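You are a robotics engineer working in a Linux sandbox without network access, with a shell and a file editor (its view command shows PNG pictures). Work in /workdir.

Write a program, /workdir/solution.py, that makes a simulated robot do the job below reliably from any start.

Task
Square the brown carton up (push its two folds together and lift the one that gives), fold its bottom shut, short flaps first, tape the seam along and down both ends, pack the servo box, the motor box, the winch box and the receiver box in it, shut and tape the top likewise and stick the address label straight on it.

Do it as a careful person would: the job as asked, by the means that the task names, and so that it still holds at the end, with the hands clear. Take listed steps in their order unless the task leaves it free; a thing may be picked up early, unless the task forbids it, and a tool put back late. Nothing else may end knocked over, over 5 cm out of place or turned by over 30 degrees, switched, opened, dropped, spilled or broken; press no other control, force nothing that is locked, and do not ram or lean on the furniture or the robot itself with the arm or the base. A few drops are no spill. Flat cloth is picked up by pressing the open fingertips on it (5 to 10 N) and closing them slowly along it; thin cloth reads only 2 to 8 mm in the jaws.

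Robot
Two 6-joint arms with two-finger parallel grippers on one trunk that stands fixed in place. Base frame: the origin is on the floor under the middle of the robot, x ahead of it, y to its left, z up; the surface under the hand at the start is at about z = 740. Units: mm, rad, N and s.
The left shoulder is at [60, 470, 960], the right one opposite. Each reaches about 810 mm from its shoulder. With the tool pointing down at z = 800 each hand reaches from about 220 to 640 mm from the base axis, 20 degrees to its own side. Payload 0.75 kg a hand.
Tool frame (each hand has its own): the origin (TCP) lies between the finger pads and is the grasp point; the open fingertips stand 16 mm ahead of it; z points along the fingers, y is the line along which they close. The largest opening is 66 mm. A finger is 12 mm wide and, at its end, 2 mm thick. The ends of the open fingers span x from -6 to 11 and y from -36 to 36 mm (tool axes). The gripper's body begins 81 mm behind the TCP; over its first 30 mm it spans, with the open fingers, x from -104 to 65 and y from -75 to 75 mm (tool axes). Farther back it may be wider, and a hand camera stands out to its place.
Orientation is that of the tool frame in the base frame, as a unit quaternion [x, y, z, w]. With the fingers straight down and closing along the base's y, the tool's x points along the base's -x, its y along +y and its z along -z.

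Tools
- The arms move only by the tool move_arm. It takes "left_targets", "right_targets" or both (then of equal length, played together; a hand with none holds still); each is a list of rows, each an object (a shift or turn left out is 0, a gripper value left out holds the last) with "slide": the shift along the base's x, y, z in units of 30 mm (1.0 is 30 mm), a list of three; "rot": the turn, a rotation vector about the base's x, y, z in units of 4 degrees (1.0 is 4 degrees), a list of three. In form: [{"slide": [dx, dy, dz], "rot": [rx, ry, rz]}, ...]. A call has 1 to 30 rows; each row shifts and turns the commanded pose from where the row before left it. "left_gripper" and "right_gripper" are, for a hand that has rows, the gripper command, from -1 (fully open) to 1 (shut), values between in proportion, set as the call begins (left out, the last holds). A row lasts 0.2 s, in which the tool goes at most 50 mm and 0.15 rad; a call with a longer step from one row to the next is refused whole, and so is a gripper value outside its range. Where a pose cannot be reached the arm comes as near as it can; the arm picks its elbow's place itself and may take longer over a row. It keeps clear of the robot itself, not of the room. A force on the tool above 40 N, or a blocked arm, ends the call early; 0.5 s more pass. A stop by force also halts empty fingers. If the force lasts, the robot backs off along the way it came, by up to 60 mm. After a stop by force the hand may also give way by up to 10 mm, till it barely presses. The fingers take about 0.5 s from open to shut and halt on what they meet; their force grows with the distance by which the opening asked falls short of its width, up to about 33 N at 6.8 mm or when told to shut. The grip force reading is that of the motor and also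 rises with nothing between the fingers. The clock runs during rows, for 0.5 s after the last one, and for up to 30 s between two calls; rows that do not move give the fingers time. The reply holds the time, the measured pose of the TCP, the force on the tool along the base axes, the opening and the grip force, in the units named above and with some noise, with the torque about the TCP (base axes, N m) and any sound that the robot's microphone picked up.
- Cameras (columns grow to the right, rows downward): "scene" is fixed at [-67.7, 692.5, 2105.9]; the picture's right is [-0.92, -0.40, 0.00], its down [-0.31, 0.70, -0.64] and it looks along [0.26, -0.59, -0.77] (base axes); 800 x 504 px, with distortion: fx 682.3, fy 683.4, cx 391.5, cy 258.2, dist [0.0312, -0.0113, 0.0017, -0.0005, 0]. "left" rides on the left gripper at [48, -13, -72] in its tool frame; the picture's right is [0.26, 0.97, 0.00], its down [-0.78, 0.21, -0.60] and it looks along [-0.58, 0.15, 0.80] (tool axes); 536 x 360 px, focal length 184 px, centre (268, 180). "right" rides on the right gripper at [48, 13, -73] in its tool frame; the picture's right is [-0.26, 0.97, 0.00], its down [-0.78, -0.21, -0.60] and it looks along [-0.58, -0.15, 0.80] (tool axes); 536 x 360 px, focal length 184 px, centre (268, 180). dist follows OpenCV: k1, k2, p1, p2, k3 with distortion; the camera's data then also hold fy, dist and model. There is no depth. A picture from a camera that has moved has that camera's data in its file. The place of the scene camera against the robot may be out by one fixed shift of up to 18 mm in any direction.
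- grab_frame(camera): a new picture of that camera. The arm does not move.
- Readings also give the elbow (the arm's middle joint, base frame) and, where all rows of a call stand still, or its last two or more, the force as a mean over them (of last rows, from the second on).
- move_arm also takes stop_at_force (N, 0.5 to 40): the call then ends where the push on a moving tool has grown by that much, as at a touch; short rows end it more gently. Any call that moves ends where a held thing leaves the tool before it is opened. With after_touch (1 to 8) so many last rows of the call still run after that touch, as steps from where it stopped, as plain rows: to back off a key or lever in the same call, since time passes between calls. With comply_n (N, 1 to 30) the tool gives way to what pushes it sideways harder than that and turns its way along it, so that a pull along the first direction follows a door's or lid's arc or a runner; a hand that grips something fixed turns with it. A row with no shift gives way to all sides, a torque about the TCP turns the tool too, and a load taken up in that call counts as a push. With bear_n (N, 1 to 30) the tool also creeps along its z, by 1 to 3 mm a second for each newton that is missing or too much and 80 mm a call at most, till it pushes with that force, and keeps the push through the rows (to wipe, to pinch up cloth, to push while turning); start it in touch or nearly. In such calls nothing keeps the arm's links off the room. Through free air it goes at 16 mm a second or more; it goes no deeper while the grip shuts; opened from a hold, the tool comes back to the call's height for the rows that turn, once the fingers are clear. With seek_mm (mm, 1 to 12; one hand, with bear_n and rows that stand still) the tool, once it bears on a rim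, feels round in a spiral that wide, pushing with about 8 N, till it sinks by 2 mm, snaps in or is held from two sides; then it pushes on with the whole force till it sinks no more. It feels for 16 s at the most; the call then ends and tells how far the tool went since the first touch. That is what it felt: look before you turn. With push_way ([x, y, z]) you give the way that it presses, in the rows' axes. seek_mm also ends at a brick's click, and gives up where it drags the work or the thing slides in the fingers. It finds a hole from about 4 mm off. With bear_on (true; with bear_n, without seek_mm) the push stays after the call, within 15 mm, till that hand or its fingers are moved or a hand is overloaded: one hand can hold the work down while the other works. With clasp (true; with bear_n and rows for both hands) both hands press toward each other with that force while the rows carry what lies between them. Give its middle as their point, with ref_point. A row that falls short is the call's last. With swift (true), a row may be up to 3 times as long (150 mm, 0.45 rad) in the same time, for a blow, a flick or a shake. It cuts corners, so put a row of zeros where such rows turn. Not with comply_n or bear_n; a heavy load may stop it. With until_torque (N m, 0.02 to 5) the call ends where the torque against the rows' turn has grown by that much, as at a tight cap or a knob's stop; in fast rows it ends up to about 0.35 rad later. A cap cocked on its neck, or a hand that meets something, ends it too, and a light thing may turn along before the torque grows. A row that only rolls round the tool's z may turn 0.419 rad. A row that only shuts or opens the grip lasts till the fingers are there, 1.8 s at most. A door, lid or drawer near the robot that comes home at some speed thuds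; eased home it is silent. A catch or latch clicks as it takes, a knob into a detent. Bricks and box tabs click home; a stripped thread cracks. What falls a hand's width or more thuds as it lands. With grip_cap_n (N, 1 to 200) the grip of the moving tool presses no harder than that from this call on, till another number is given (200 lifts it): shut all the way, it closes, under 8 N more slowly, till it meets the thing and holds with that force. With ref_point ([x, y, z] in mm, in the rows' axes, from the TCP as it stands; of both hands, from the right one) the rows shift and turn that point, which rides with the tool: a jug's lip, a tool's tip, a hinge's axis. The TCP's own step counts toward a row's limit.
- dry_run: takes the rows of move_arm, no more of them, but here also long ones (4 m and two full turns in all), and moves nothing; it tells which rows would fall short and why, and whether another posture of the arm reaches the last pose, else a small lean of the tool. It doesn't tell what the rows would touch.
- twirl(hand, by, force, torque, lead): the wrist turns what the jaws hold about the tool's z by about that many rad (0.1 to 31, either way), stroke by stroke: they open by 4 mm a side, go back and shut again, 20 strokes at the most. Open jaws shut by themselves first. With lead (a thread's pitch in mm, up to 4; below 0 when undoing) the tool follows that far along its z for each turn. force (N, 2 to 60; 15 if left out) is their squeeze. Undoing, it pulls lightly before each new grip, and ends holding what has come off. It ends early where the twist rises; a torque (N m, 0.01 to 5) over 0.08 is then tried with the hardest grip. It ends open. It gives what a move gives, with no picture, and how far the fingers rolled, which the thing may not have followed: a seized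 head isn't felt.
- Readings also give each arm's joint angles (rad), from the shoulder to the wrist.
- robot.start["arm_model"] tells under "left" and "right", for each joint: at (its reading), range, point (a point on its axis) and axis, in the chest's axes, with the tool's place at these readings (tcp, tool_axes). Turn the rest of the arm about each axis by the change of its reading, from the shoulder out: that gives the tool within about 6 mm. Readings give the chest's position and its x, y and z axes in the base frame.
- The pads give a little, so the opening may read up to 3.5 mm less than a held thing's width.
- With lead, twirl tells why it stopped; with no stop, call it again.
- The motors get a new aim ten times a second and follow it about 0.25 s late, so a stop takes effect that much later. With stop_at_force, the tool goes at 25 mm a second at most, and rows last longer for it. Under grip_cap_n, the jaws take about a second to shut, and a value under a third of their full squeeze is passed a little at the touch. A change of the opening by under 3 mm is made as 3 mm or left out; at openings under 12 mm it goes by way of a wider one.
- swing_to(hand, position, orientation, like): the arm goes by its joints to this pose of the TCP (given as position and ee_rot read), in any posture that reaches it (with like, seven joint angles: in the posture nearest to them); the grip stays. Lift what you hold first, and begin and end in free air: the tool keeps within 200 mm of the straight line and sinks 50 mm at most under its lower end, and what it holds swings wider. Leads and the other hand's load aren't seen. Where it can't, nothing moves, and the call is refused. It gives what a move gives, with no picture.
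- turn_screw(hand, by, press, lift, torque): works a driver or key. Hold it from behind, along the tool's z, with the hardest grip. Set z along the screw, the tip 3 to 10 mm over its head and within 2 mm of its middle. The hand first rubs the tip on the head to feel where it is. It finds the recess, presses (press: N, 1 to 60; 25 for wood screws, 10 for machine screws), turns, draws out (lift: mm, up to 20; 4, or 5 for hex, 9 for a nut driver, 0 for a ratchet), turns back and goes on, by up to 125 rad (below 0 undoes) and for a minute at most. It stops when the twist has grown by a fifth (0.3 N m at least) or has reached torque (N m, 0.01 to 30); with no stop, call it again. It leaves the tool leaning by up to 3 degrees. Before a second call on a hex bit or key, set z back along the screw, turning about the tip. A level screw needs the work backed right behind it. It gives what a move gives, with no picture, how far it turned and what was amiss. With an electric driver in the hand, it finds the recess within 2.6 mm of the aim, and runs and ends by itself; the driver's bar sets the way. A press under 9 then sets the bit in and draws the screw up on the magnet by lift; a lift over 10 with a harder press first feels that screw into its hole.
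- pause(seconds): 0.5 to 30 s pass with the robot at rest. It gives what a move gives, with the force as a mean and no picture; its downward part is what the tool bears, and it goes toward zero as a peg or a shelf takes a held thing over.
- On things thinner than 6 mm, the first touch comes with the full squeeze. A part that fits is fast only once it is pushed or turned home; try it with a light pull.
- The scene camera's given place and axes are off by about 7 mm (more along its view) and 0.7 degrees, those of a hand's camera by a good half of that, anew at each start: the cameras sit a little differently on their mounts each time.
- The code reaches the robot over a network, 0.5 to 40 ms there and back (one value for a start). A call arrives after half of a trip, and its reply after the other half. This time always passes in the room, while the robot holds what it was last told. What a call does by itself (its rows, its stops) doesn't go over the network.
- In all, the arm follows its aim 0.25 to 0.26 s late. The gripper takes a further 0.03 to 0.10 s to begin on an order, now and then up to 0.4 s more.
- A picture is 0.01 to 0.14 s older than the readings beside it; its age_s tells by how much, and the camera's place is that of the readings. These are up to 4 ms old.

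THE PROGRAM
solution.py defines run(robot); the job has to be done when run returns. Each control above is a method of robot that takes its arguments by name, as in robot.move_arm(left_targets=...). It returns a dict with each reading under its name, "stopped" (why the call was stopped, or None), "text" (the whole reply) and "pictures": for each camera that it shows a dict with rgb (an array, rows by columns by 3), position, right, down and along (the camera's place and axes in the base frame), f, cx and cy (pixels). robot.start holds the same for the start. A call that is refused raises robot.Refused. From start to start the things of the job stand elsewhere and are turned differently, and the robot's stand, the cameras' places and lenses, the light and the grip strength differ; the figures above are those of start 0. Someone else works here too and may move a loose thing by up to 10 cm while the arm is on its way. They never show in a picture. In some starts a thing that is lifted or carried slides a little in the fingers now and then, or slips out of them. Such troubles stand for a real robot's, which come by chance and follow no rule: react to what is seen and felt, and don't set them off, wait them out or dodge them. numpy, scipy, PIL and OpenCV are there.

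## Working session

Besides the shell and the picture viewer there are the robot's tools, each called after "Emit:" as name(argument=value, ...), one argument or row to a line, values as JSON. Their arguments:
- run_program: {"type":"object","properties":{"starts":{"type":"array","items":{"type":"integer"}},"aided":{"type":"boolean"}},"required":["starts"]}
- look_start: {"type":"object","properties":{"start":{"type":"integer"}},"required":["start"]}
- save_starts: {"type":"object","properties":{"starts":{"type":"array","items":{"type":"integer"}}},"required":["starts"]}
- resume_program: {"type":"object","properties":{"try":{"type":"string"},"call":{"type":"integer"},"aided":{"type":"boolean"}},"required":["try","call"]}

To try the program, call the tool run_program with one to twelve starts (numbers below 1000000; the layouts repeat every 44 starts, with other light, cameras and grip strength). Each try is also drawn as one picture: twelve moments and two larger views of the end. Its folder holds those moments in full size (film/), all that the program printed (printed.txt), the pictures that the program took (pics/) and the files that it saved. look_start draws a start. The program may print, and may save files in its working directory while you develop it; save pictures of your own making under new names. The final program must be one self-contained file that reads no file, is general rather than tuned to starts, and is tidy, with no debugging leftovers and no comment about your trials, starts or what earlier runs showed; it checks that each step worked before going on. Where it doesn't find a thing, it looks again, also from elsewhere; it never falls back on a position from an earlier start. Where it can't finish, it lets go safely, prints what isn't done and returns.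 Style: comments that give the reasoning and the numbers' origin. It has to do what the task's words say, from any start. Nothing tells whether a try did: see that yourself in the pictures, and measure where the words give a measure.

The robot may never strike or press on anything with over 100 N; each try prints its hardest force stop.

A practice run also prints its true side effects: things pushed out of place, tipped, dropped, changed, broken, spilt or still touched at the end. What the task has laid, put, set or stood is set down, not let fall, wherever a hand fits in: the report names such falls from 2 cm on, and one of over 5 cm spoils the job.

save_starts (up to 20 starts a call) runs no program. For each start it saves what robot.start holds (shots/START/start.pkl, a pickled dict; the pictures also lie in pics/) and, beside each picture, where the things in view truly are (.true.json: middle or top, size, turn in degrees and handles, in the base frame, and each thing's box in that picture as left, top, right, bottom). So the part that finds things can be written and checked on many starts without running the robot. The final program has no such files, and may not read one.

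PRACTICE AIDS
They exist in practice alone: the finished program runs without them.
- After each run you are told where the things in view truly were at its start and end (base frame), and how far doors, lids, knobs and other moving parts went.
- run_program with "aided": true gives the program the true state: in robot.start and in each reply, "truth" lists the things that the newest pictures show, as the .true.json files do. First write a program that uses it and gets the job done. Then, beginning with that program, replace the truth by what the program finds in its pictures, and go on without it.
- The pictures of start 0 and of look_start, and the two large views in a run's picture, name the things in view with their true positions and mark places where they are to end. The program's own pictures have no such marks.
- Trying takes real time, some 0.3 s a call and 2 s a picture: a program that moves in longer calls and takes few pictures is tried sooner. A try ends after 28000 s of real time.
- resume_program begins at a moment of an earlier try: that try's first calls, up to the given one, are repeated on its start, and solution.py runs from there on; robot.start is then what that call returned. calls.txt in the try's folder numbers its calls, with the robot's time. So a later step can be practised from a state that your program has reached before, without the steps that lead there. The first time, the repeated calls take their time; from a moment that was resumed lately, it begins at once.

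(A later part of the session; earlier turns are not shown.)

```bash
cd /workdir; cat src/p1_geom.py src/p2_arm.py
```

```text
from functools import lru_cache
from itertools import product

import numpy as np
import cv2
from scipy.spatial.transform import Rotation as Rot

# ---------------------------------------------------------------- geometry

TABLE = 740.0
X, Y, Z = np.eye(3)
RAD = np.pi / 180


def vec(*a):
    return np.array(a, float)


def unit(v):
    v = np.asarray(v, float)
    return v / np.linalg.norm(v)


def rx(a):
    c, s = np.cos(a), np.sin(a)
    return np.array([[1, 0, 0], [0, c, -s], [0, s, c]])


def ry(a):
    c, s = np.cos(a), np.sin(a)
    return np.array([[c, 0, s], [0, 1, 0], [-s, 0, c]])


def rz(a):
    c, s = np.cos(a), np.sin(a)
    return np.array([[c, -s, 0], [s, c, 0], [0, 0, 1]])


def turn(w):
    return cv2.Rodrigues(np.asarray(w, float))[0]


def turn_of(R):
    return Rot.from_matrix(R).as_rotvec()


def frame(z, x=None, y=None):
    """Axes with z as given and x (or y) as near as can be to the hint."""
    z = unit(z)
    if x is not None:
        x = unit(x - z * np.dot(x, z))
        return np.column_stack([x, np.cross(z, x), z])
    y = unit(y - z * np.dot(y, z))
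    return np.column_stack([np.cross(y, z), y, z])


class Pose:
    """A rigid placement: pose @ pose composes, pose(points) carries points over."""

    def __init__(self, p=(0, 0, 0), R=None):
        self.p = np.array(p, float)
        self.R = np.eye(3) if R is None else np.array(R, float)

    def __call__(self, points):
        return np.asarray(points, float) @ self.R.T + self.p

    def __matmul__(self, other):
        return Pose(self(other.p), self.R @ other.R)

    def inv(self):
        return Pose(-self.R.T @ self.p, self.R.T)

    def local(self, points):
        return (np.asarray(points, float) - self.p) @ self.R

    def shifted(self, d):
        return Pose(self.p + d, self.R)

    def toward(self, other, t):
        return Pose(self.p + t * (other.p - self.p), turn(t * turn_of(other.R @ self.R.T)) @ self.R)

    def gap(self, other):
        return np.linalg.norm(other.p - self.p), np.linalg.norm(turn_of(other.R @ self.R.T))

    @property
    def yaw(self):
        return np.arctan2(self.R[1, 0], self.R[0, 0])


def placed(point, R, at):
    """The pose with axes R whose own point `point` lies at `at`."""
    return Pose(np.asarray(at, float) - R @ np.asarray(point, float), R)


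DOWN = frame(-Z, x=-X)
TIP = vec(2, 0, 16)     # the middle between the fingertips, in the tool frame


def lean(toward, tilt, roll):
    """Tool axes: tilted from straight down toward a bearing, in degrees. Roll 0 has the camera below."""
    return rz(toward * RAD) @ ry(-tilt * RAD) @ DOWN @ rz(roll * RAD)


def leans(towards, tilts, rolls, axes=np.eye(3)):
    return [axes @ lean(*angles) for angles in product(towards, tilts, rolls)]

# ---------------------------------------------------------------- the arms' kinematics

SIDE = {'left': 1, 'right': -1}
# Links and joint ranges as in robot.start["arm_model"], without its fixed third joint.
UPPER, FORE, HAND = vec(60, 0, 300), 300.0, 200.0
Q_LOW = vec(-3.054, -1.815, 0.035, -3.054, -1.832, -3.054)
Q_HIGH = vec(3.054, 1.221, 3.106, 3.054, 2.199, 3.054)


def shoulder(hand):
    return vec(60, 470 * SIDE[hand], 960)


def chain(hand, q):
    """Tool pose, elbow and wrist for six joint angles; the left arm mirrors the right."""
    m = -SIDE[hand]
    R = rz(m * q[0]) @ ry(q[1])
    elbow = shoulder(hand) + R @ UPPER
    R = R @ ry(q[2])
    wrist = elbow + R[:, 2] * FORE
    R = R @ rz(m * q[3]) @ ry(q[4]) @ rz(m * q[5])
    return Pose(wrist + R[:, 2] * HAND, R), elbow, wrist


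def forward(hand, q):
    return chain(hand, q)[0]


def inverse(hand, pose):
    """Both wrist postures for a tool pose, and by how many mm the arm is short of full stretch."""
    m = -SIDE[hand]
    d = pose.p - pose.R[:, 2] * HAND - shoulder(hand)
    upper, r = np.linalg.norm(UPPER), np.linalg.norm(d)
    bend = np.arccos(np.clip((r * r - upper ** 2 - FORE ** 2) / (2 * upper * FORE), -1, 1))
    crank = np.arctan2(UPPER[0], UPPER[2])
    yaw = np.arctan2(d[1], d[0])
    q2 = (np.arctan2(np.hypot(d[0], d[1]), d[2]) - crank
          - np.arctan2(FORE * np.sin(bend), upper + FORE * np.cos(bend)))
    M = (rz(yaw) @ ry(q2 + bend + crank)).T @ pose.R
    postures = [vec(m * yaw, q2, bend + crank, m * np.arctan2(s * M[1, 2], s * M[0, 2]),
                    s * np.arccos(np.clip(M[2, 2], -1, 1)), m * np.arctan2(s * M[2, 1], -s * M[2, 0]))
                for s in (1, -1)]
    return postures, upper + FORE - r


def follow(hand, pose, near):
    """The posture for a pose that lies next to `near`, with the rolls unwrapped."""
    postures = [near + (q - near + np.pi) % (2 * np.pi) - np.pi for q in inverse(hand, pose)[0]]
    return min(postures, key=lambda q: np.abs(q - near).sum())


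def joint_room(q):
    return min((q - Q_LOW).min(), (Q_HIGH - q).min())


def jacobian(hand, q, point=TIP):
    """How a point of the tool moves (mm) and the tool turns, for a radian of each joint."""
    here = forward(hand, q)
    moved = [forward(hand, q + 1e-4 * e) for e in np.eye(6)]
    return np.array([np.r_[m(point) - here(point), turn_of(m.R @ here.R.T)] for m in moved]) / 1e-4

# ---------------------------------------------------------------- moving

class Trouble(Exception):
    """A step cannot be done or did not work."""


# Friction lets each joint trail its aim by about this much. The aim is led by the same amount in
# the way the joint moves; a little too small a lead converges, too large a one would hunt.
LEAD = vec(0.2, 1.0, 0.75, 0.12, 0.38, 0.15) * RAD
STIFF = vec(215, 215, 215, 80, 165, 80)      # N m a radian
OPEN = 66.0


class Arm:
    def __init__(self, hand):
        self.hand = hand
        self.offset = np.zeros(6)      # true joint angle minus its reading
        self.mount = Pose()            # the camera in the tool frame
        self.lag = np.zeros(6)         # aim minus reading
        self.goal = None               # the true pose last asked for
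        self.asked = OPEN              # the opening last asked for
        self.load = None               # balls round what it holds, in the tool frame

    def read(self, reply):
        h = self.hand
        shown = Pose(reply[h + '_position'], Rot.from_quat(reply[h + '_ee_rot']).as_matrix())
        self.shown = shown
        self.q = np.array(reply[h + '_joint angles'])[[0, 1, 3, 4, 5, 6]]
        self.width = reply[h + '_gripper_width']
        self.force = np.array(reply[h + '_wrist_force'])

    @property
    def joints(self):
        return self.q + self.offset

    @property
    def pose(self):
        return forward(self.hand, self.joints)

    def braced(self, pose, force, standing=False):
        """What to ask of the soft arm so that it is at `pose` while its tips push with `force`.

        While the arm stands, friction carries the load on its three pitch joints.
        """
        q = follow(self.hand, pose, self.joints)
        give = jacobian(self.hand, q)[:, :3] @ force / 1000 / STIFF
        return forward(self.hand, q + give * (vec(1, 0, 0, 1, 0, 1) if standing else 1))


class Body:
    """Both arms, commanded in true poses."""

    def __init__(self, robot):
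        self.robot = robot
        self.left, self.right = self.arms = Arm('left'), Arm('right')
        self.take(robot.start)
        for arm in self.arms:
            arm.goal = arm.pose

    def take(self, reply):
        self.reply = reply
        for arm in self.arms:
            arm.read(reply)

    def other(self, arm):
        return self.right if arm is self.left else self.left

    def play(self, tracks, press=(), grips=None, rest=0, lead=True, **options):
        """Runs one pose or posture a row for each arm in `tracks`; tells why it stopped, or None.

        An arm in `press` is meant to be held back by something, so its lag is taken as real. For
        a free arm any lag beyond the friction is a drift or a load, and is made up for.
        """
        count = max(len(t) for t in tracks.values())
        for first in range(0, count, 30 - rest):
            call, aims = dict(options), {}
            for arm, track in tracks.items():
                q, lag = arm.q, arm.lag
                before = forward(arm.hand, q + lag)
                rows = []
                for k in range(first, min(first + 30 - rest, count)):
                    to = track[min(k, len(track) - 1)]
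                    arm.goal = to if isinstance(to, Pose) else forward(arm.hand, to)
                    step = (follow(arm.hand, to, q + arm.offset) if isinstance(to, Pose) else to) - arm.offset - q
                    q = q + step
                    lag = np.clip(lag + 8 * step, -LEAD, LEAD) if lead else np.zeros(6)
                    aim = forward(arm.hand, q + lag)
                    slide, rot = aim.p - before.p, turn_of(aim.R @ before.R.T)
                    # A row may go 50 mm and 0.15 rad; what is left over goes into the next one.
                    part = min(1, 49 / (np.linalg.norm(slide) + 1e-9), 0.147 / (np.linalg.norm(rot) + 1e-9))
                    before = before.toward(aim, part)
                    rows.append({'slide': (part * slide / 30).tolist(), 'rot': (part * rot / (4 * RAD)).tolist()})
                aims[arm] = follow(arm.hand, before, q)
                call[arm.hand + '_targets'] = rows + [{'slide': [0, 0, 0]}] * rest
            for arm, width in (grips or {}).items():
                arm.asked = width
                call[arm.hand + '_gripper'] = float(np.clip(1 - 2 * width / OPEN, -1, 1))
            self.take(self.robot.move_arm(**call))
            stopped = self.reply['stopped']
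            for arm, aim in aims.items():
                lag = aim - arm.q
                arm.lag = np.zeros(6) if stopped else lag if arm in press else np.clip(lag, -LEAD, LEAD)
                if stopped:
                    arm.goal = arm.pose
            if stopped:
                return stopped
        return None

    def move(self, paths, step=30.0, **options):
        """Straight pieces through the given poses, the arms keeping time with each other."""
        tracks = {arm: [] for arm in paths}
        at = {arm: arm.goal if arm in options.get('press', ()) else arm.pose for arm in paths}
        for k in range(max(len(p) for p in paths.values())):
            to = {arm: path[min(k, len(path) - 1)] for arm, path in paths.items()}
            gaps = [at[arm].gap(to[arm]) for arm in paths]
            n = int(np.ceil(max(1, *[max(d / step, a / min(0.12, step / 150)) for d, a in gaps])))
            for arm in paths:
                tracks[arm] += [at[arm].toward(to[arm], (i + 1) / n) for i in range(n)]
            at = to
        return self.play(tracks, **options)

    def go(self, arm, *path, within=None, **options):
        """Moves one arm; with `within` it then corrects till it is that near (mm)."""
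        stopped = self.move({arm: path}, **options)
        for _ in range(4 if within else 0):
            d, a = arm.pose.gap(path[-1])
            if stopped or (d < within and a < within / 150):
                break
            stopped = self.move({arm: [path[-1]]})
        return stopped

    def push(self, arm, path, **options):
        """Moves one arm against something that holds it back."""
        if self.move({arm: path}, press=[arm], **options):
            raise Trouble('the %s hand was stopped' % arm.hand)

    def hands(self, widths, **options):
        """Sets the openings while the arms stand still."""
        call = {}
        for arm, width in widths.items():
            if width != arm.asked or options:
                arm.asked = width
                call[arm.hand + '_targets'] = [{'slide': [0, 0, 0]}] * 3
                call[arm.hand + '_gripper'] = float(np.clip(1 - 2 * width / OPEN, -1, 1))
        if call:
            self.take(self.robot.move_arm(**call, **options))

    def grip(self, arm, width, **options):
        self.hands({arm: width}, **options)
        return arm.width
```

```bash
cd /workdir; cat src/p3_room.py src/p4_plan.py
```

```text
# ---------------------------------------------------------------- what is in the way

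class Block:
    """A box: pose of its middle and its half sizes."""

    def __init__(self, pose, size):
        self.pose, self.half = pose, np.asarray(size, float) / 2

    def distance(self, points):
        d = np.abs(self.pose.local(points)) - self.half
        return np.linalg.norm(np.maximum(d, 0), axis=-1) + np.minimum(d.max(-1), 0)


def span(pose, low, high):
    """The block between two corners given in `pose`."""
    low, high = np.asarray(low, float), np.asarray(high, float)
    return Block(pose @ Pose((low + high) / 2), np.abs(high - low))


@lru_cache(maxsize=None)
def hand_balls(width):
    """The gripper as balls (x, y, z, radius) in the tool frame, from its data and its pictures."""
    balls = []
    for s in (1, -1):
        for z, half_x, r, gap in ((14.5, 4, 1.5, 0), (8, 5, 3, 0), (-3, 7, 4.5, 1), (-14, 8, 6.5, 2),
                                  (-27, 10, 9, 3), (-42, 14, 11, 4), (-56, 17, 11, 5), (-70, 14, 11, 5)):
            balls += [(2 + x, s * (width / 2 + gap + r), z, r) for x in (-half_x, half_x)]
    balls += [(x, y, -91, 13) for x in (-12, 12) for y in np.linspace(-64, 64, 7)]       # rail
    balls += [(52, y, -82, 15) for y in (-12, 12)]                                       # camera
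    balls += [(-45, 0, -128, 14)] + [(x, y, z, 17) for x, z in ((-70, -128), (-88, -118)) for y in (-9, 9)]
    balls += [(0, 0, z, 30) for z in (-125, -160, -195)]                                 # wrist
    return np.array(balls, float)


def arm_balls(hand, q, width, load=None):
    """Hand, load and links in the base frame."""
    tool, elbow, wrist = chain(hand, q)
    own = hand_balls(width) if load is None else np.vstack([hand_balls(width), load])
    t = np.linspace(0.1, 1, 7)[:, None]
    links = np.vstack([wrist + t * (elbow - wrist), elbow + t[:5] * (shoulder(hand) - elbow)])
    return np.vstack([np.column_stack([tool(own[:, :3]), own[:, 3]]),
                      np.column_stack([links, np.full(len(links), 42.0)])])


class Blocks:
    """Many blocks, asked at once."""

    def __init__(self, blocks):
        self.R = np.array([b.pose.R for b in blocks])
        self.p = np.array([b.pose.p @ b.pose.R for b in blocks])[:, None]
        self.half = np.array([b.half for b in blocks])[:, None]

    def clearance(self, balls):
        d = np.abs(balls[:, :3] @ self.R - self.p) - self.half
        return (np.sqrt((np.maximum(d, 0) ** 2).sum(-1)) + np.minimum(d.max(-1), 0) - balls[:, 3]).min()


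def clearance(balls, blocks):
    return Blocks(blocks).clearance(balls) if blocks else 999.0


def apart(a, b):
    return (np.linalg.norm(a[:, None, :3] - b[None, :, :3], axis=2) - a[:, None, 3] - b[None, :, 3]).min()


# ---------------------------------------------------------------- the carton

# Sizes between the creases, measured on the pictures. The carton's frame has its origin in the
# middle of the front wall's outer face; x runs from the bottom to the top, y along the wall to the
# left, z toward the back wall. Lying flat or squared up, its axes are about the robot's.
LONG, WIDE, HIGH, FLAP, CARD = 240.0, 170.0, 101.0, 85.0, 4.0
WALLS = ('front', 'left', 'back', 'right')


class Carton:
    """Its pose, the angle between front and left wall, and how far each flap is folded in."""

    def __init__(self, pose, shear=np.pi / 2, folds=None):
        self.pose, self.shear, self.folds = pose, shear, dict(folds or {})

    @staticmethod
    def standing(place, yaw, up, shear=np.pi / 2, folds=None):
        """On the table with the end `up` uppermost; at yaw 0 its left wall is on the left."""
        way = 1 if up == 'bottom' else -1
        foot = HIGH / 2 + (FLAP if up == 'bottom' else CARD)
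        R = rz(yaw) @ ry(way * np.pi / 2)
        return Carton(placed(Carton(Pose(), shear).middle + X * way * foot, R, vec(*place[:2], TABLE)), shear, folds)

    @property
    def middle(self):
        return self.pose([0, -WIDE / 2 * np.cos(self.shear), WIDE / 2 * np.sin(self.shear) + CARD / 2])

    @property
    def yaw(self):
        return np.arctan2(-self.pose.R[0, 1], self.pose.R[1, 1])

    @property
    def rim(self):
        """The middle of a standing carton's upper rim; x runs along the seam, away from the left arm."""
        along = self.pose.R[:, 1] * np.sign(self.pose.R[:, 1] @ vec(0.6, -0.8, 0))
        return Pose(self.middle + Z * HIGH / 2, frame(Z, x=along))

    def folded(self, folds):
        return Carton(self.pose, self.shear, {**self.folds, **folds})

    def plates(self):
        """Walls and flaps as name: (pose, length, height).

        A plate's y runs along its crease from the pose's origin, x away from it, z into the carton.
        """
        up = vec(0, -np.cos(self.shear), np.sin(self.shear)) * WIDE
        corners = [vec(0, -LONG / 2, CARD / 2), vec(0, LONG / 2, CARD / 2)]
        corners += [corners[1] + up, corners[0] + up]
        plates = {}
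        for k, wall in enumerate(WALLS):
            a, b = corners[k], corners[(k + 1) % 4]
            length, short = (WIDE, True) if k % 2 else (LONG, False)
            along = (b - a) / length
            middle = self.pose @ Pose((a + b) / 2, np.column_stack([X, along, vec(0, -along[2], along[1])]))
            plates[wall] = middle @ Pose((-HIGH / 2, 0, 0)), length, HIGH
            for end, R in (('top', np.eye(3)), ('bottom', rz(np.pi))):
                crease = Pose(R[:, 0] * (HIGH / 2 - CARD * short), R @ ry(-self.folds.get((wall, end), 0.0)))
                plates[wall, end] = middle @ crease, length - (8 if short else 3), FLAP
        return plates

    def plate(self, name):
        return self.plates()[name][0]

    def flap_toward(self, end, way):
        """The flap of that end on the side that faces `way`."""
        return max(((wall, end) for wall in WALLS), key=lambda flap: -self.plate(flap[0]).R[:, 2] @ way)

    def blocks(self, without=()):
        return [span(pose, (0, -length / 2, -CARD / 2), (height, length / 2, CARD / 2))
                for name, (pose, length, height) in self.plates().items() if name not in without]

# ---------------------------------------------------------------- finding a way

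def postures(hand, pose, room=0.1):
    """The postures that reach a pose with some room to the joints' stops."""
    both, slack = inverse(hand, pose)
    return [q for q in both if joint_room(q) > room] if slack > 4 else []


def traced(hand, q, poses, room=0.06):
    """The postures along poses, starting next to q; None if the arm cannot follow them."""
    track = []
    for pose in poses:
        before, q = q, follow(hand, pose, q)
        if inverse(hand, pose)[1] < 3 or joint_room(q) < room or (track and np.abs(q - before).max() > 0.9):
            return None
        track.append(q)
    return track


def between(poses, step=25.0):
    """The poses with more of them put in between."""
    out = [poses[0]]
    for a, b in zip(poses, poses[1:]):
        d, angle = a.gap(b)
        n = int(np.ceil(max(1, d / step, angle * 200 / step)))
        out += [a.toward(b, (i + 1) / n) for i in range(n)]
    return out


class Space:
    """How clear an arm's postures are of the things, the table and the other arm."""

    def __init__(self, body, arm, blocks):
        other = body.other(arm)
        self.hand, self.width, self.load = arm.hand, round(arm.width), arm.load
        self.other = arm_balls(other.hand, other.joints, round(other.width), other.load)
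        self.blocks = Blocks(list(blocks) + [span(Pose(), (-400, -1200, 600), (1400, 1200, TABLE))]
                             + [span(Pose(), (-400, -700, 600), (175, 700, 820))]
                             + [span(Pose(shoulder(h)), (-100, -75, -250), (60, 75, -70)) for h in SIDE])

    def room(self, q):
        balls = arm_balls(self.hand, q, self.width, self.load)
        return min(self.blocks.clearance(balls), apart(balls, self.other) - 10)

    def free(self, a, b, need):
        """Whether the straight way in the joints keeps the clearance that `need` asks for."""
        n = int(np.abs(b - a) @ REACH / 18) + 2
        steps = (a + t * (b - a) for t in np.random.default_rng(0).permutation(np.linspace(0, 1, n)))
        return all(self.room(q) >= need(q) for q in steps)

    def way(self, a, b, margin):
        """Postures from a to b. Near ends that are tight themselves the margin is eased."""
        ends = [(q, self.room(q) - 1.5) for q in (a, b)]

        def need(q):
            return min([margin] + [r + 0.08 * max(0, np.abs(q - e) @ REACH - 30) for e, r in ends])

        rng = np.random.default_rng(1)
        trees = [[(a, None)], [(b, None)]]
        path = [a, b] if self.free(a, b, need) else None
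        for k in range(2500):
            if path:
                break
            mine, theirs = trees[k % 2], trees[1 - k % 2]
            aim = mine[rng.integers(len(mine))][0] + rng.normal(size=6) * rng.choice([25, 60, 130]) / REACH
            if k % 3 == 0:
                here = forward(self.hand, mine[-1][0])
                aim = follow(self.hand, here.shifted(Z * rng.uniform(20, 120) - here.R[:, 2] * rng.uniform(0, 60)),
                             mine[-1][0])
            near = min(mine, key=lambda node: np.abs(node[0] - aim) @ REACH)
            if joint_room(aim) < 0.1 or aim[4] * np.sign(a[4]) < 0.25 or not self.free(near[0], aim, need):
                continue
            mine.append((aim, near))
            meet = min(theirs, key=lambda node: np.abs(node[0] - aim) @ REACH)
            if self.free(aim, meet[0], need):
                halves = [[], []]
                for half, node in zip(halves, (mine[-1], meet)):
                    while node:
                        half.append(node[0])
                        node = node[1]
                path = (halves[0][::-1] + halves[1])[::1 if k % 2 == 0 else -1]
        if not path:
            raise Trouble('the %s arm finds no free way' % self.hand)
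        short = [0]
        while short[-1] < len(path) - 1:
            i = short[-1]
            short.append(next(j for j in range(len(path) - 1, i, -1)
                              if j == i + 1 or self.free(path[i], path[j], need)))
        return [path[i] for i in short]

    def gate(self, a, b, margin):
        """A posture between a and b with room to swing the wrist through straight."""
        level = a[4] / (a[4] - b[4])
        for lift in (0, 0.25, 0.5):
            for t in sorted(np.linspace(0, 1, 7), key=lambda t: abs(t - level)):
                ends = [a + t * (b - a) - vec(0, lift, 0, 0, 0, 0) for _ in range(2)]
                ends[0][4], ends[1][4] = 0.35 * np.sign(a[4]), 0.35 * np.sign(b[4])
                if joint_room(ends[0]) > 0.1 and self.free(*ends, lambda q: margin + 10):
                    return ends[0]
        raise Trouble('the %s arm has no room to turn its wrist over' % self.hand)


# About how far the hand's parts go, in mm, for a radian of each joint.
REACH = vec(550, 550, 450, 180, 250, 110)


def swing(body, arm, way, step=35.0):
    """Moves the arm through these postures, straight in its joints."""
    track = []
    for a, b in zip(way, way[1:]):
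        poses = [forward(arm.hand, a + t * (b - a)) for t in np.linspace(0, 1, 9)]
        d, angle = np.max([p.gap(n) for p, n in zip(poses, poses[1:])], axis=0) * 8
        n = int(np.ceil(max(1, d / step, angle * 280 / step, np.abs(b - a).max() * 250 / step)))
        track += [a + (b - a) * (i + 1) / n for i in range(n)]
    if body.play({arm: track}):
        raise Trouble('the %s arm met something on its way' % arm.hand)


def retreat(body, arm, *shifts, step=18.0):
    """Takes the fingertips away by these steps. Where the wrist would come straight or to a stop, it is kept stiff."""
    way = [arm.joints]
    for shift in shifts:
        n = int(np.linalg.norm(shift) / 20) + 1
        for _ in range(n):
            before = way[-1]
            aim = forward(arm.hand, before).shifted(shift / n)
            q = follow(arm.hand, aim, before)
            if (q[4] * np.sign(before[4]) < min(0.3, abs(before[4])) or joint_room(q) < min(0.08, joint_room(before))
                    or inverse(arm.hand, aim)[1] < 8):
                q = before.copy()
                for _ in range(5):
                    J = jacobian(arm.hand, q)[:3, :3]
                    q[:3] += np.linalg.solve(J @ J.T + 900 * np.eye(3), J @ (aim(TIP) - forward(arm.hand, q)(TIP)))
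            way.append(q)
    swing(body, arm, way, step + 3)


def travel(body, arm, goal, blocks, margin=22.0, within=None, step=35.0):
    """Takes the arm round the things to a posture, or to a pose in the nearest posture."""
    if isinstance(goal, Pose):
        choice = postures(arm.hand, goal)
        if not choice:
            raise Trouble('the %s arm cannot reach its place' % arm.hand)
        goal = min(choice, key=lambda q: np.abs(q - arm.joints) @ REACH)
    space = Space(body, arm, blocks)

    # Next to a straight wrist the tool's poses do not tell the two rolls apart. So the wrist goes
    # through straight in a call of its own, with nothing else moving, and the outcome is checked.
    for attempt in range(4):
        if arm.joints[4] * goal[4] > 0:
            break
        if attempt == 3:
            raise Trouble('the %s wrist does not turn over' % arm.hand)
        swing(body, arm, space.way(arm.joints, space.gate(arm.joints, goal, margin), margin), step)
        swing(body, arm, [arm.joints, arm.joints * vec(1, 1, 1, 1, -1, 1)], step)
    swing(body, arm, space.way(arm.joints, goal, margin), step)
    if within:
        end = forward(arm.hand, goal)
        if max(np.multiply(arm.pose.gap(end), (1, 150))) > within:
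            body.go(arm, end, within=within)


def choose(body, arm, options, blocks, work=(), beyond=(), enough=15.0, step=30.0):
    """The best of several lists of poses, with the posture to begin it in and its clearance.

    `blocks` must be kept clear of all along; `work` is what the fingers are meant to touch, so only
    the rest of the hand must keep clear of it, and only in the first two poses. Poses `beyond`
    the path's end need only be within reach.
    """
    space = Space(body, arm, blocks)
    work = Blocks(work) if work else None
    width = round(arm.width)
    best = None
    for poses in options:
        for q in postures(arm.hand, poses[0]):
            dense = between(poses, step)
            track = traced(arm.hand, q, dense)
            if not track or not traced(arm.hand, track[-1], between([poses[-1], *beyond], step)):
                continue
            # Soft joints track badly at full stretch, next to a stop and with a straight wrist.
            score = -np.abs(q - arm.joints) @ REACH / 700
            score -= max(0, 35 - min(inverse(arm.hand, p)[1] for p in poses)) / 4
            score -= max(0, 0.3 - min(joint_room(t) for t in track)) * 25
            score -= max(0, 0.4 - min(abs(t[4]) for t in track)) * 50
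            room = enough
            for k, t in enumerate(track):
                if best and score + room < best[0]:
                    break
                balls = arm_balls(arm.hand, t, width, arm.load)
                body_balls = balls[balls[:, 3] > 6]
                room = min(room, space.blocks.clearance(body_balls), apart(balls, space.other) - 5)
                if work and k <= len(between(poses[:2], step)) - 1:
                    room = min(room, work.clearance(balls[balls[:, 3] > 11.5]))
            if not best or score + room > best[0]:
                best = score + room, poses, q, room
    if not best:
        raise Trouble('the %s arm has no posture for its next step' % arm.hand)
    return best[1:]


def possible(plan, cases):
    """What `plan` gives for those cases that it can deal with."""
    found = []
    for case in cases:
        try:
            found.append(plan(case))
        except Trouble as trouble:
            last = trouble
    if not found:
        raise last
    return found
```

```bash
cd /workdir; sed -n 1,380p src/p7_job.py
```

```text
# ---------------------------------------------------------------- the job

# The tape gun lying on its side: origin in its middle, x toward the roller, z up.
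ROLLER = vec(141.5, -50.5, 0)
GUN_BLOCKS = ([span(Pose(), (-154, -30, -29), (-15, -4, 18)), span(Pose(), (60, -63, -29), (154, -10, 29))]
              + [Block(Pose((40, 7.5, 0), rz(k * np.pi / 4)), (106, 44, 58)) for k in range(4)])
GUN_BALLS = np.array([(x, -18, 0, 22) for x in (-135, -100, -65, -30)]
                     + [(40, 7, 0, 58), (100, -40, 0, 30), (135, -45, 0, 28)], float)
# It is held at the root of its handle, next to its weight, where it does not swivel in the jaws.
GUN_GRIP = Pose((-45, -18.5, -2), DOWN @ rz(np.pi))
# With the seam at this yaw the left hand can hold the carton while the gun goes down either end.
WORK_YAW = 52 * RAD
GOODS = ('servo', 'motor', 'winch', 'receiver')


class Job:
    """The robot and what is known about the things."""

    def __init__(self, robot):
        self.body = Body(robot)
        self.left, self.right = self.body.arms
        self.carton = None
        self.gun = None            # its pose on the table
        self.gun_held = False
        self.gun_grip = GUN_GRIP   # the tool's pose in the gun's frame
        self.goods = {}            # name: block, for those that are not yet packed
        self.board = None
        self.label = None          # its pose on the feeder

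    def room(self, without=()):
        """Everything but the carton."""
        feeder = Pose(vec(*self.label.p[:2], TABLE), self.label.R)
        blocks = [self.board, span(feeder, (-36, -61, 0), (88, 61, 77)), span(feeder, (-58, -39, 73), (0, 39, 77))]
        # The leaflet leans back from behind the feeder, and a wall stands beyond the gun.
        blocks.append(span(Pose(feeder.p + X * 95, ry(25 * RAD)), (0, -540, 0), (300, -70, 320)))
        blocks.append(span(Pose(vec(0, self.gun.p[1] - 230, TABLE)), (-400, -300, -300), (1200, 0, 1200)))
        if not self.gun_held:
            blocks += [Block(self.gun @ part.pose, 2 * part.half) for part in GUN_BLOCKS]
        return blocks + [block for name, block in self.goods.items() if name not in without]

    def everything(self):
        return self.room() + self.carton.blocks()

    def plan(self, arm, options, keep=None, work=None, **more):
        """The best of these paths; see `choose`. The carton is the work unless told otherwise."""
        return choose(self.body, arm, options, self.room() if keep is None else keep,
                      self.carton.blocks() if work is None else work, **more)

    def enter(self, arm, plan):
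        """Takes the arm to the beginning of a planned path, and gives that path."""
        path, posture, room = plan
        if room < -3:
            raise Trouble('the %s hand has no room for its next step' % arm.hand)
        travel(self.body, arm, posture, self.everything(), margin=15, within=2)
        return path

    def reach(self, arm, *options, **more):
        return self.enter(arm, self.plan(arm, *options, **more))

    def bear(self, arm, force):
        """Leaves the hand pressing down."""
        self.body.play({arm: [arm.goal] * 12}, press=[arm], bear_n=force, push_way=[0, 0, -1], bear_on=True)

    def touch(self, arm):
        """Lets the fingertips down till they rest, and gives the hand's pose there."""
        self.body.push(arm, [arm.goal] * 8, bear_n=4, push_way=[0, 0, -1])
        arm.goal = arm.pose
        return arm.pose

    def work_place(self):
        """Where the carton is shut: as near to the left arm as board and feeder allow.

        It stays as far from the table's edge as the board is, and the hand must fit beside the gun.
        """
        room = Blocks(self.room())
        x = self.board.pose.p[0] + 5
        for y in np.arange(min(self.board.pose.p[1] - 200, max(-140, self.gun.p[1] + 270)), -400, -5):
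            K = Carton.standing((x, y), WORK_YAW, 'bottom').rim
            outline = [(*K([u * 124, v * 87, 0])[:2], z, 0)
                       for u in (-1, 0, 1) for v in (-1, 0, 1) for z in (TABLE + 5, TABLE + 70)]
            if room.clearance(np.array(outline)) > 22:
                return vec(x, y)
        raise Trouble('there is no free place for the carton')


def under_fold(angle, lead, below):
    """A finger's place (y, z) under the right fold, which turns about the front wall's edge."""
    return -LONG / 2 + lead - WIDE * np.cos(angle * RAD), WIDE * np.sin(angle * RAD) - below


def stop_behind_fold(job, plan):
    """Stands the left fingertips on the table behind the left fold, or the carton slips under them."""
    path = job.enter(job.left, plan)
    job.body.go(job.left, path[1], step=10, within=2)
    return job.touch(job.left)


def crack_carton(job, force=21, skew=0):
    """Pushes the flat carton's folds together and lifts the right one till the walls have given.

    The push opens it only by the 3 mm that its line lies above the lower creases. So the fingers
    stand upright, where they meet both layers, and rock through that.
    """
    body, left, right = job.body, job.left, job.right
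    C = job.carton.pose
    way = C.R[:, 1]
    body.hands({left: 0, right: 0})
    # Angle of the walls, lean of the tool and push in N.
    steps = ((1.2, -2, force), (7, 6, force), (16, 8, 0.6 * force), (29, 8, 6), (42, 8, 2))

    def plans(x):
        stops = [[placed(TIP, R, C([x, y, z])) for y, z in ((132, 35), (130, 5))]
                 for R in leans((-60, -75, -90), (12, 18, 24), (0, 150, 180, 210), C.R)]
        pushes = [[placed(TIP, C.R @ rx((across + skew) * RAD) @ ry(along * RAD) @ DOWN @ rz(roll),
                          C([np.clip(x, -34, 34), y, z]))
                   for across, (y, z) in [(-2, (-304, 30)), (-2, (-303, 5))]
                   + [(across, under_fold(a, 4, 1.5 + a / 6)) for a, across, _ in steps]]
                  for along in (0, -15, 15) for roll in (0, np.pi)]
        return job.plan(left, stops), job.plan(right, pushes)

    stop, path = max(possible(plans, (-34, 0, -64, 34)), key=lambda both: min(8, both[0][2], both[1][2]))
    stop, path = stop_behind_fold(job, stop), job.enter(right, path)
    body.go(right, path[1], step=10, within=2)
    lift = Z * (job.touch(right).p[2] - path[1].p[2] + 5)
    print('lift', lift, C.local(stop(TIP)))
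    stopped = body.move({left: [left.braced(stop, -way * s[2], standing=True) for s in steps],
                         right: [right.braced(pose.shifted(lift), way * s[2]) for pose, s in zip(path[2:], steps)]},
                        press=body.arms, step=4)
    job.note('given')
    # Flat, the folds are 410 apart; at the last step they are 384 apart.
    given = not stopped and np.linalg.norm(C.local(left.pose(TIP))[1:] - C.local(right.pose(TIP))[1:]) < 408
    print('apart', np.linalg.norm(C.local(left.pose(TIP))[1:] - C.local(right.pose(TIP))[1:]))
    body.move({left: [stop], right: [path[4].shifted(-way * 4), path[1].shifted(Z * 12), path[0].shifted(Z * 40)]}, step=9)
    retreat(body, left, -90 * stop.R[:, 2])
    if not given:
        raise Trouble('the folds did not give')


def open_carton(job):
    """Lifts the right fold of the cracked carton up and over, well past square."""
    body, left, right = job.body, job.left, job.right
    C, shear = job.carton.pose, job.carton.shear / RAD
    body.hands({left: 0, right: OPEN})
    first = under_fold(shear, -16, min(10, 3 * shear - 4))
    rise = [under_fold(a, 14, min(14, a)) for a in np.linspace(shear, 70, 7)]
    # Creases spring back to about half of their largest fold.
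    # Meanwhile it is slid to the right, to keep its left wall off the goods.
    over = [under_fold(a, slid - CARD / np.sin(a * RAD) + 18 / np.tan(a * RAD), below)
            for a, slid, below in ((83, 10, 14), (95, 8, 15), (108, 5, 16), (134, -35, 20),
                                   (120, -35, 18), (105, -35, 16), (92, -35, 12), (90, -36, 2))]
    risen = Carton(C, 82 * RAD).blocks()

    def plans(x):
        stops = [[placed(TIP, R, C([x, y, z])) for y, z in ((134, 35), (130, 7))]
                 for R in leans((-75, -90, -105), (30, 35, 42), (30, 120, 150, 180, 210), C.R)]
        pushes = [[placed(TIP - Y * OPEN / 2 * np.sign(R[1, 1]), R, C([np.clip(x, -34, 34), y, z]))
                   for y, z in [np.add(first, (-3, 35)), first] + rise + over]
                  for R in (C.R @ rx(20 * RAD) @ ry(along * RAD) @ DOWN @ rz(roll)
                            for along in (0, -15, 15) for roll in (0, np.pi))]
        return job.plan(left, stops, job.room() + risen), job.plan(right, pushes)

    stop, path = max(possible(plans, (-34, 0, 34, -64, 64, -74)), key=lambda both: min(10, both[0][2], both[1][2]))
    stop, path = stop_behind_fold(job, stop), job.enter(right, path)
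    body.go(right, path[1], step=10, within=2)
    body.push(right, path[2:10], step=6)
    job.note('risen')
    # The other finger now presses on top, so that the table's friction can take the left hand's place.
    job.bear(right, 14)
    job.note('borne')
    retreat(body, left, -50 * stop.R[:, 2], C.R @ vec(0, 120, 130))
    job.note('left away')
    body.push(right, path[10:12], step=7, bear_n=10, push_way=[0, 0, -1])
    job.note('past')
    body.push(right, path[12:13], step=7)
    job.note('over')
    body.push(right, path[13:15], step=7)
    job.note('back')
    body.push(right, path[15:], step=3)
    job.note('back')
    retreat(body, right, C.R @ vec(0, -12, 12), Z * 60)


def tumbled(carton, edge, away, place, yaw, steps):
    """The carton as it tips `away` over an edge on the table, while it is dragged to a place and yaw.

    A step is the angle that it has tipped by and the part of the drag that is done.
    """
    swing = (yaw - carton.yaw + np.pi / 2) % np.pi - np.pi / 2

    def moved(angle, part, shift):
        R = rz(part * swing) @ turn(np.cross(Z, away) * angle * RAD)
        return Carton(placed(edge, R, edge + part * shift) @ carton.pose, carton.shear, carton.folds)

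    shift = np.r_[place - moved(90, 1, 0).middle[:2], 0]
    return [moved(angle, part, shift) for angle, part in steps]


def tip_up(job, end, place, yaw):
    """Takes the lying carton by the upper flap of that end, and stands it on the other end."""
    body, right = job.body, job.right
    carton = job.carton
    away = carton.pose.R[:, 0] * (1 if end == 'bottom' else -1)
    low = Pose(vec(*carton.middle[:2], TABLE), frame(Z, x=away))
    edge = low([HIGH / 2 + (FLAP if end == 'bottom' else CARD), 0, 0])
    way = tumbled(carton, edge, low.R[:, 0], place, yaw, ((25, 0.05), (35, 0.3), (50, 0.75), (65, 1), (78, 1), (90, 1)))
    # The flap is taken in line with the carton's weight. It is bent up, as the hand cannot lie level.
    crease = low @ Pose((-HIGH / 2, 0, WIDE * np.sin(carton.shear) + CARD / 2))
    paths = []
    for R in leans((0, 15, 30, 45, -15, -30), [90], (90, 270)):
        grip = Pose((-60, 0, 0), R)
        first = crease @ Pose(R=ry(27 * RAD)) @ grip
        paths.append([(first @ Pose((0, 0, -50))).shifted(-Z * 14), first.shifted(-Z * 14), first]
                     + [step.pose @ carton.pose.inv() @ crease @ grip for step in way])
    body.hands({right: 60})
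    path = job.reach(right, paths)
    body.go(right, path[1], step=10, within=2)
    body.go(right, path[2], step=4, grips={right: 0}, rest=2)
    job.note('taken')
    body.go(right, *path[3:], step=12, within=2)
    job.note('up')
    job.carton = way[-1]
    leave_flap(job)


def square_up(job):
    """Presses the standing carton's two sharp corners toward each other till it is square."""
    body, left, right = job.body, job.left, job.right
    carton = job.carton
    place, yaw, flap = carton.middle, carton.yaw, ('back', 'bottom')
    # It springs back by a degree or two.
    way = [Carton.standing(place, yaw, 'bottom', shear) for shear in np.linspace(carton.shear, 93 * RAD, 3)]
    # The right hand holds the flap next to the far corner.
    held = take_flap(job, [flap], [-80], way)

    def catch(carton, R):
        """The open fingertips touch the two flaps beside the near corner, just above the rim."""
        corner = carton.pose([-HIGH / 2 - 20, LONG / 2, 0])
        front, side = -carton.plate('front').R[:, 2], -carton.plate('left').R[:, 2]
        half = R[:, 1] * np.sign(R[:, 1] @ front) * OPEN / 2
        return placed(TIP, R, np.linalg.solve([front, side, Z], [front @ (corner - half),
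                                                                 side @ (corner + half) + CARD / 2, corner[2]]))

    paths = [[catch(way[0], R).shifted(-unit(R[:, 2] * vec(1, 1, 0)) * 50)] + [catch(c, R) for c in way]
             for R in leans((-15, -25, -35), (55, 70, 85), (0, 180))]
    body.hands({left: OPEN})
    path = job.reach(left, paths)
    body.go(left, path[1], step=10, within=2)
    body.move({left: path[2:], right: held[1:]}, step=6)
    body.move({left: [path[-1]], right: [held[-1]]})
    body.go(left, path[-1].shifted(path[0].p - path[1].p), path[-1] @ Pose((0, 0, -110)), step=20)
    leave_flap(job)


def take_flap(job, flaps, places, way):
    """The right hand takes one of the upright flaps; gives its poses for the cartons along `way`."""
    body, right = job.body, job.right
    paths = []
    for flap, along, skew, face in product(flaps, places, (0, -20, 20, -40, 40), (Z, -Z)):
        grip = Pose((64, along, 0), frame(rz(skew * RAD) @ -X, y=face))
        poses = [carton.folded({flap: job.carton.folds.get(flap, 0)}).plate(flap) @ grip for carton in way]
        paths.append([poses[0] @ Pose((0, 0, -50))] + poses)
    body.hands({right: 44})
    path = job.reach(right, paths)
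    body.go(right, path[1], step=12, within=2)
    body.grip(right, 0)
    return path[1:]


def leave_flap(job):
    job.body.grip(job.right, 30)
    job.body.go(job.right, job.right.pose @ Pose((0, 0, -65)), step=20)


def shift_carton(job, place, yaw, up):
    """Slides the open, standing carton to a place, by a flap."""
    carton = job.carton
    swing = (yaw - carton.yaw + np.pi / 2) % np.pi - np.pi / 2
    way = [Carton.standing(carton.middle[:2] + t * (place - carton.middle[:2]), carton.yaw + t * swing, up, carton.shear)
           for t in (0, 0.33, 0.67, 1)]
    path = take_flap(job, [(wall, up) for wall in WALLS], [0], way)
    job.body.go(job.right, *path[1:], step=12, within=2)
    leave_flap(job)


def on_short(side, angle, reach, along, off=3.0):
    """A point `off` outside a short flap that is folded by `angle`, in the rim's frame."""
    c, s = np.cos(angle * RAD), np.sin(angle * RAD)
    return vec(side * (LONG / 2 - reach * s + off * c), along, -CARD + reach * c + off * s)


def on_long(side, angle, reach, along, off=3.0):
    c, s = np.cos(angle * RAD), np.sin(angle * RAD)
    return vec(along, side * (WIDE / 2 - reach * s + off * c), reach * c + off * s)


FOLDS = (0, 15, 30, 45, 60, 75, 91)


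def fold_shorts(job, end):
    """Pushes the short flaps against each other, and leaves the right jaws as a wedge between their edges.

    Every flap springs back when let go, and the carton slides at a touch. So each push has a
    counter-push, and each flap is held till the next one lies on it.
    """
    body, left, right = job.body, job.left, job.right
    carton = job.carton
    K = carton.rim
    shorts = [carton.flap_toward(end, side * K.R[:, 0]) for side in (-1, 1)]
    body.hands({left: 0, right: OPEN})
    # The line is as far from the first long flap as the hand's camera allows.
    line, paths = -9, []
    for tilt in (0, 15, 25):
        def pose(angle, point, finger):
            R = K.R @ rx(tilt * max(0, 1 - angle / 60) * RAD) @ frame(-Z, x=-Y)
            return placed(TIP + Y * finger, R, K(point))
        paths.append([pose(0, on_short(1, 0, r, line, 30), -34) for r in (110, 68)]
                     + [pose(a, on_short(1, a, 68 + a / 15, line), -34) for a in FOLDS]
                     + [pose(90, (x, line, z), 0) for x, z in ((3, -6), (0, -15), (0, -23))])
    wedge = job.reach(right, paths)
    push = job.reach(left, [[placed(TIP, R, K(on_short(-1, 0, 64, line, 45)))]
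                            + [placed(TIP, R, K(on_short(-1, a, 64 - a / 7, line))) for a in FOLDS]
                            for R in leans((0, -12, -25), (45, 55, 65, 72), (0, 90, 180, 270), K.R)],
                     job.room() + carton.blocks(without=shorts))
    body.go(right, wedge[1], step=12, within=2)
    body.move({left: push[1:], right: wedge[2:-3]}, step=7)
    body.go(right, *wedge[-3:], step=5)
    retreat(body, left, K.R @ vec(-15, 0, 20), K.R @ vec(-90, 0, 40), step=14)
    job.carton = carton.folded({flap: np.pi / 2 for flap in shorts})


def fold_first_long(job, end):
    """The upper left finger folds the long flap on its side and stays on it; the lower one backs the wall."""
    body, left, right = job.body, job.left, job.right
    K = job.carton.rim
    flap = job.carton.flap_toward(end, K.R[:, 1])
    paths = []
    for x, R in product((-50, -65), leans((-90, -75, -60), (35, 45), (90, 270), K.R)):
        across = R[:, 1] * np.sign(R[2, 1]) * OPEN
        last = -across @ K.R[:, 1] - CARD
        # The finger slides down the flap as it folds it, so that its friction holds the carton back.
        points = [on_long(1, 0, 76, x, 40)] + [on_long(1, a, np.interp(a, (0, 52, 91), (76, last + 5, last)), x)
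                                               for a in (0, 17, 35, 52, 64, 77, 91)]
        paths.append([placed(TIP, R, K(point) - across / 2) for point in points])
    body.hands({left: OPEN})
    push = job.reach(left, paths, job.room() + job.carton.blocks(without=[flap]))
    # Half folded, the long flap already lies over the short ones' corners and holds them.
    for p in push[1:5]: body.go(left, p, step=7); job.note('half')
    body.go(right, right.pose.shifted(Z * 140), step=15, grips={right: 56})
    body.push(left, push[5:], step=7)
    job.bear(left, 14)
    job.carton = job.carton.folded({flap: np.pi / 2})


def fold_second_long(job, end):
    """The right hand folds the last flap, in line with the left finger at the wall, or the carton would turn."""
    body, left, right = job.body, job.left, job.right
    K = job.carton.rim
    flap = job.carton.flap_toward(end, -K.R[:, 1])
    x = max(-50, K.local(left.pose(TIP))[0])
    body.hands({right: 0})
    path = job.reach(right, [[placed(TIP, R, K(on_long(-1, 0, 70, x, 35)))]
                             + [placed(TIP, R, K(on_long(-1, a, 70 - a / 9, x))) for a in FOLDS]
                             for R in leans((90, 105, 120), (30, 42), (0, 90, 180, 270), K.R)],
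                     job.room() + job.carton.blocks(without=[flap]))
    job.note('entered')
    body.push(right, path[1:5], step=7)
    job.note('half')
    body.push(right, path[5:], step=7)
    job.bear(right, 10)
    job.note('down')
    retreat(body, left, K.R @ vec(0, 12, 30), K.R @ vec(0, 50, 50), step=12)
    job.carton = job.carton.folded({flap: np.pi / 2, job.carton.flap_toward(end, K.R[:, 1]): 52 * RAD})


def hold_seam(job, end):
    """One left finger folds the first long flap down again; the other lands on the second one."""
    body, left, right = job.body, job.left, job.right
    K = job.carton.rim
    flap = job.carton.flap_toward(end, K.R[:, 1])
```

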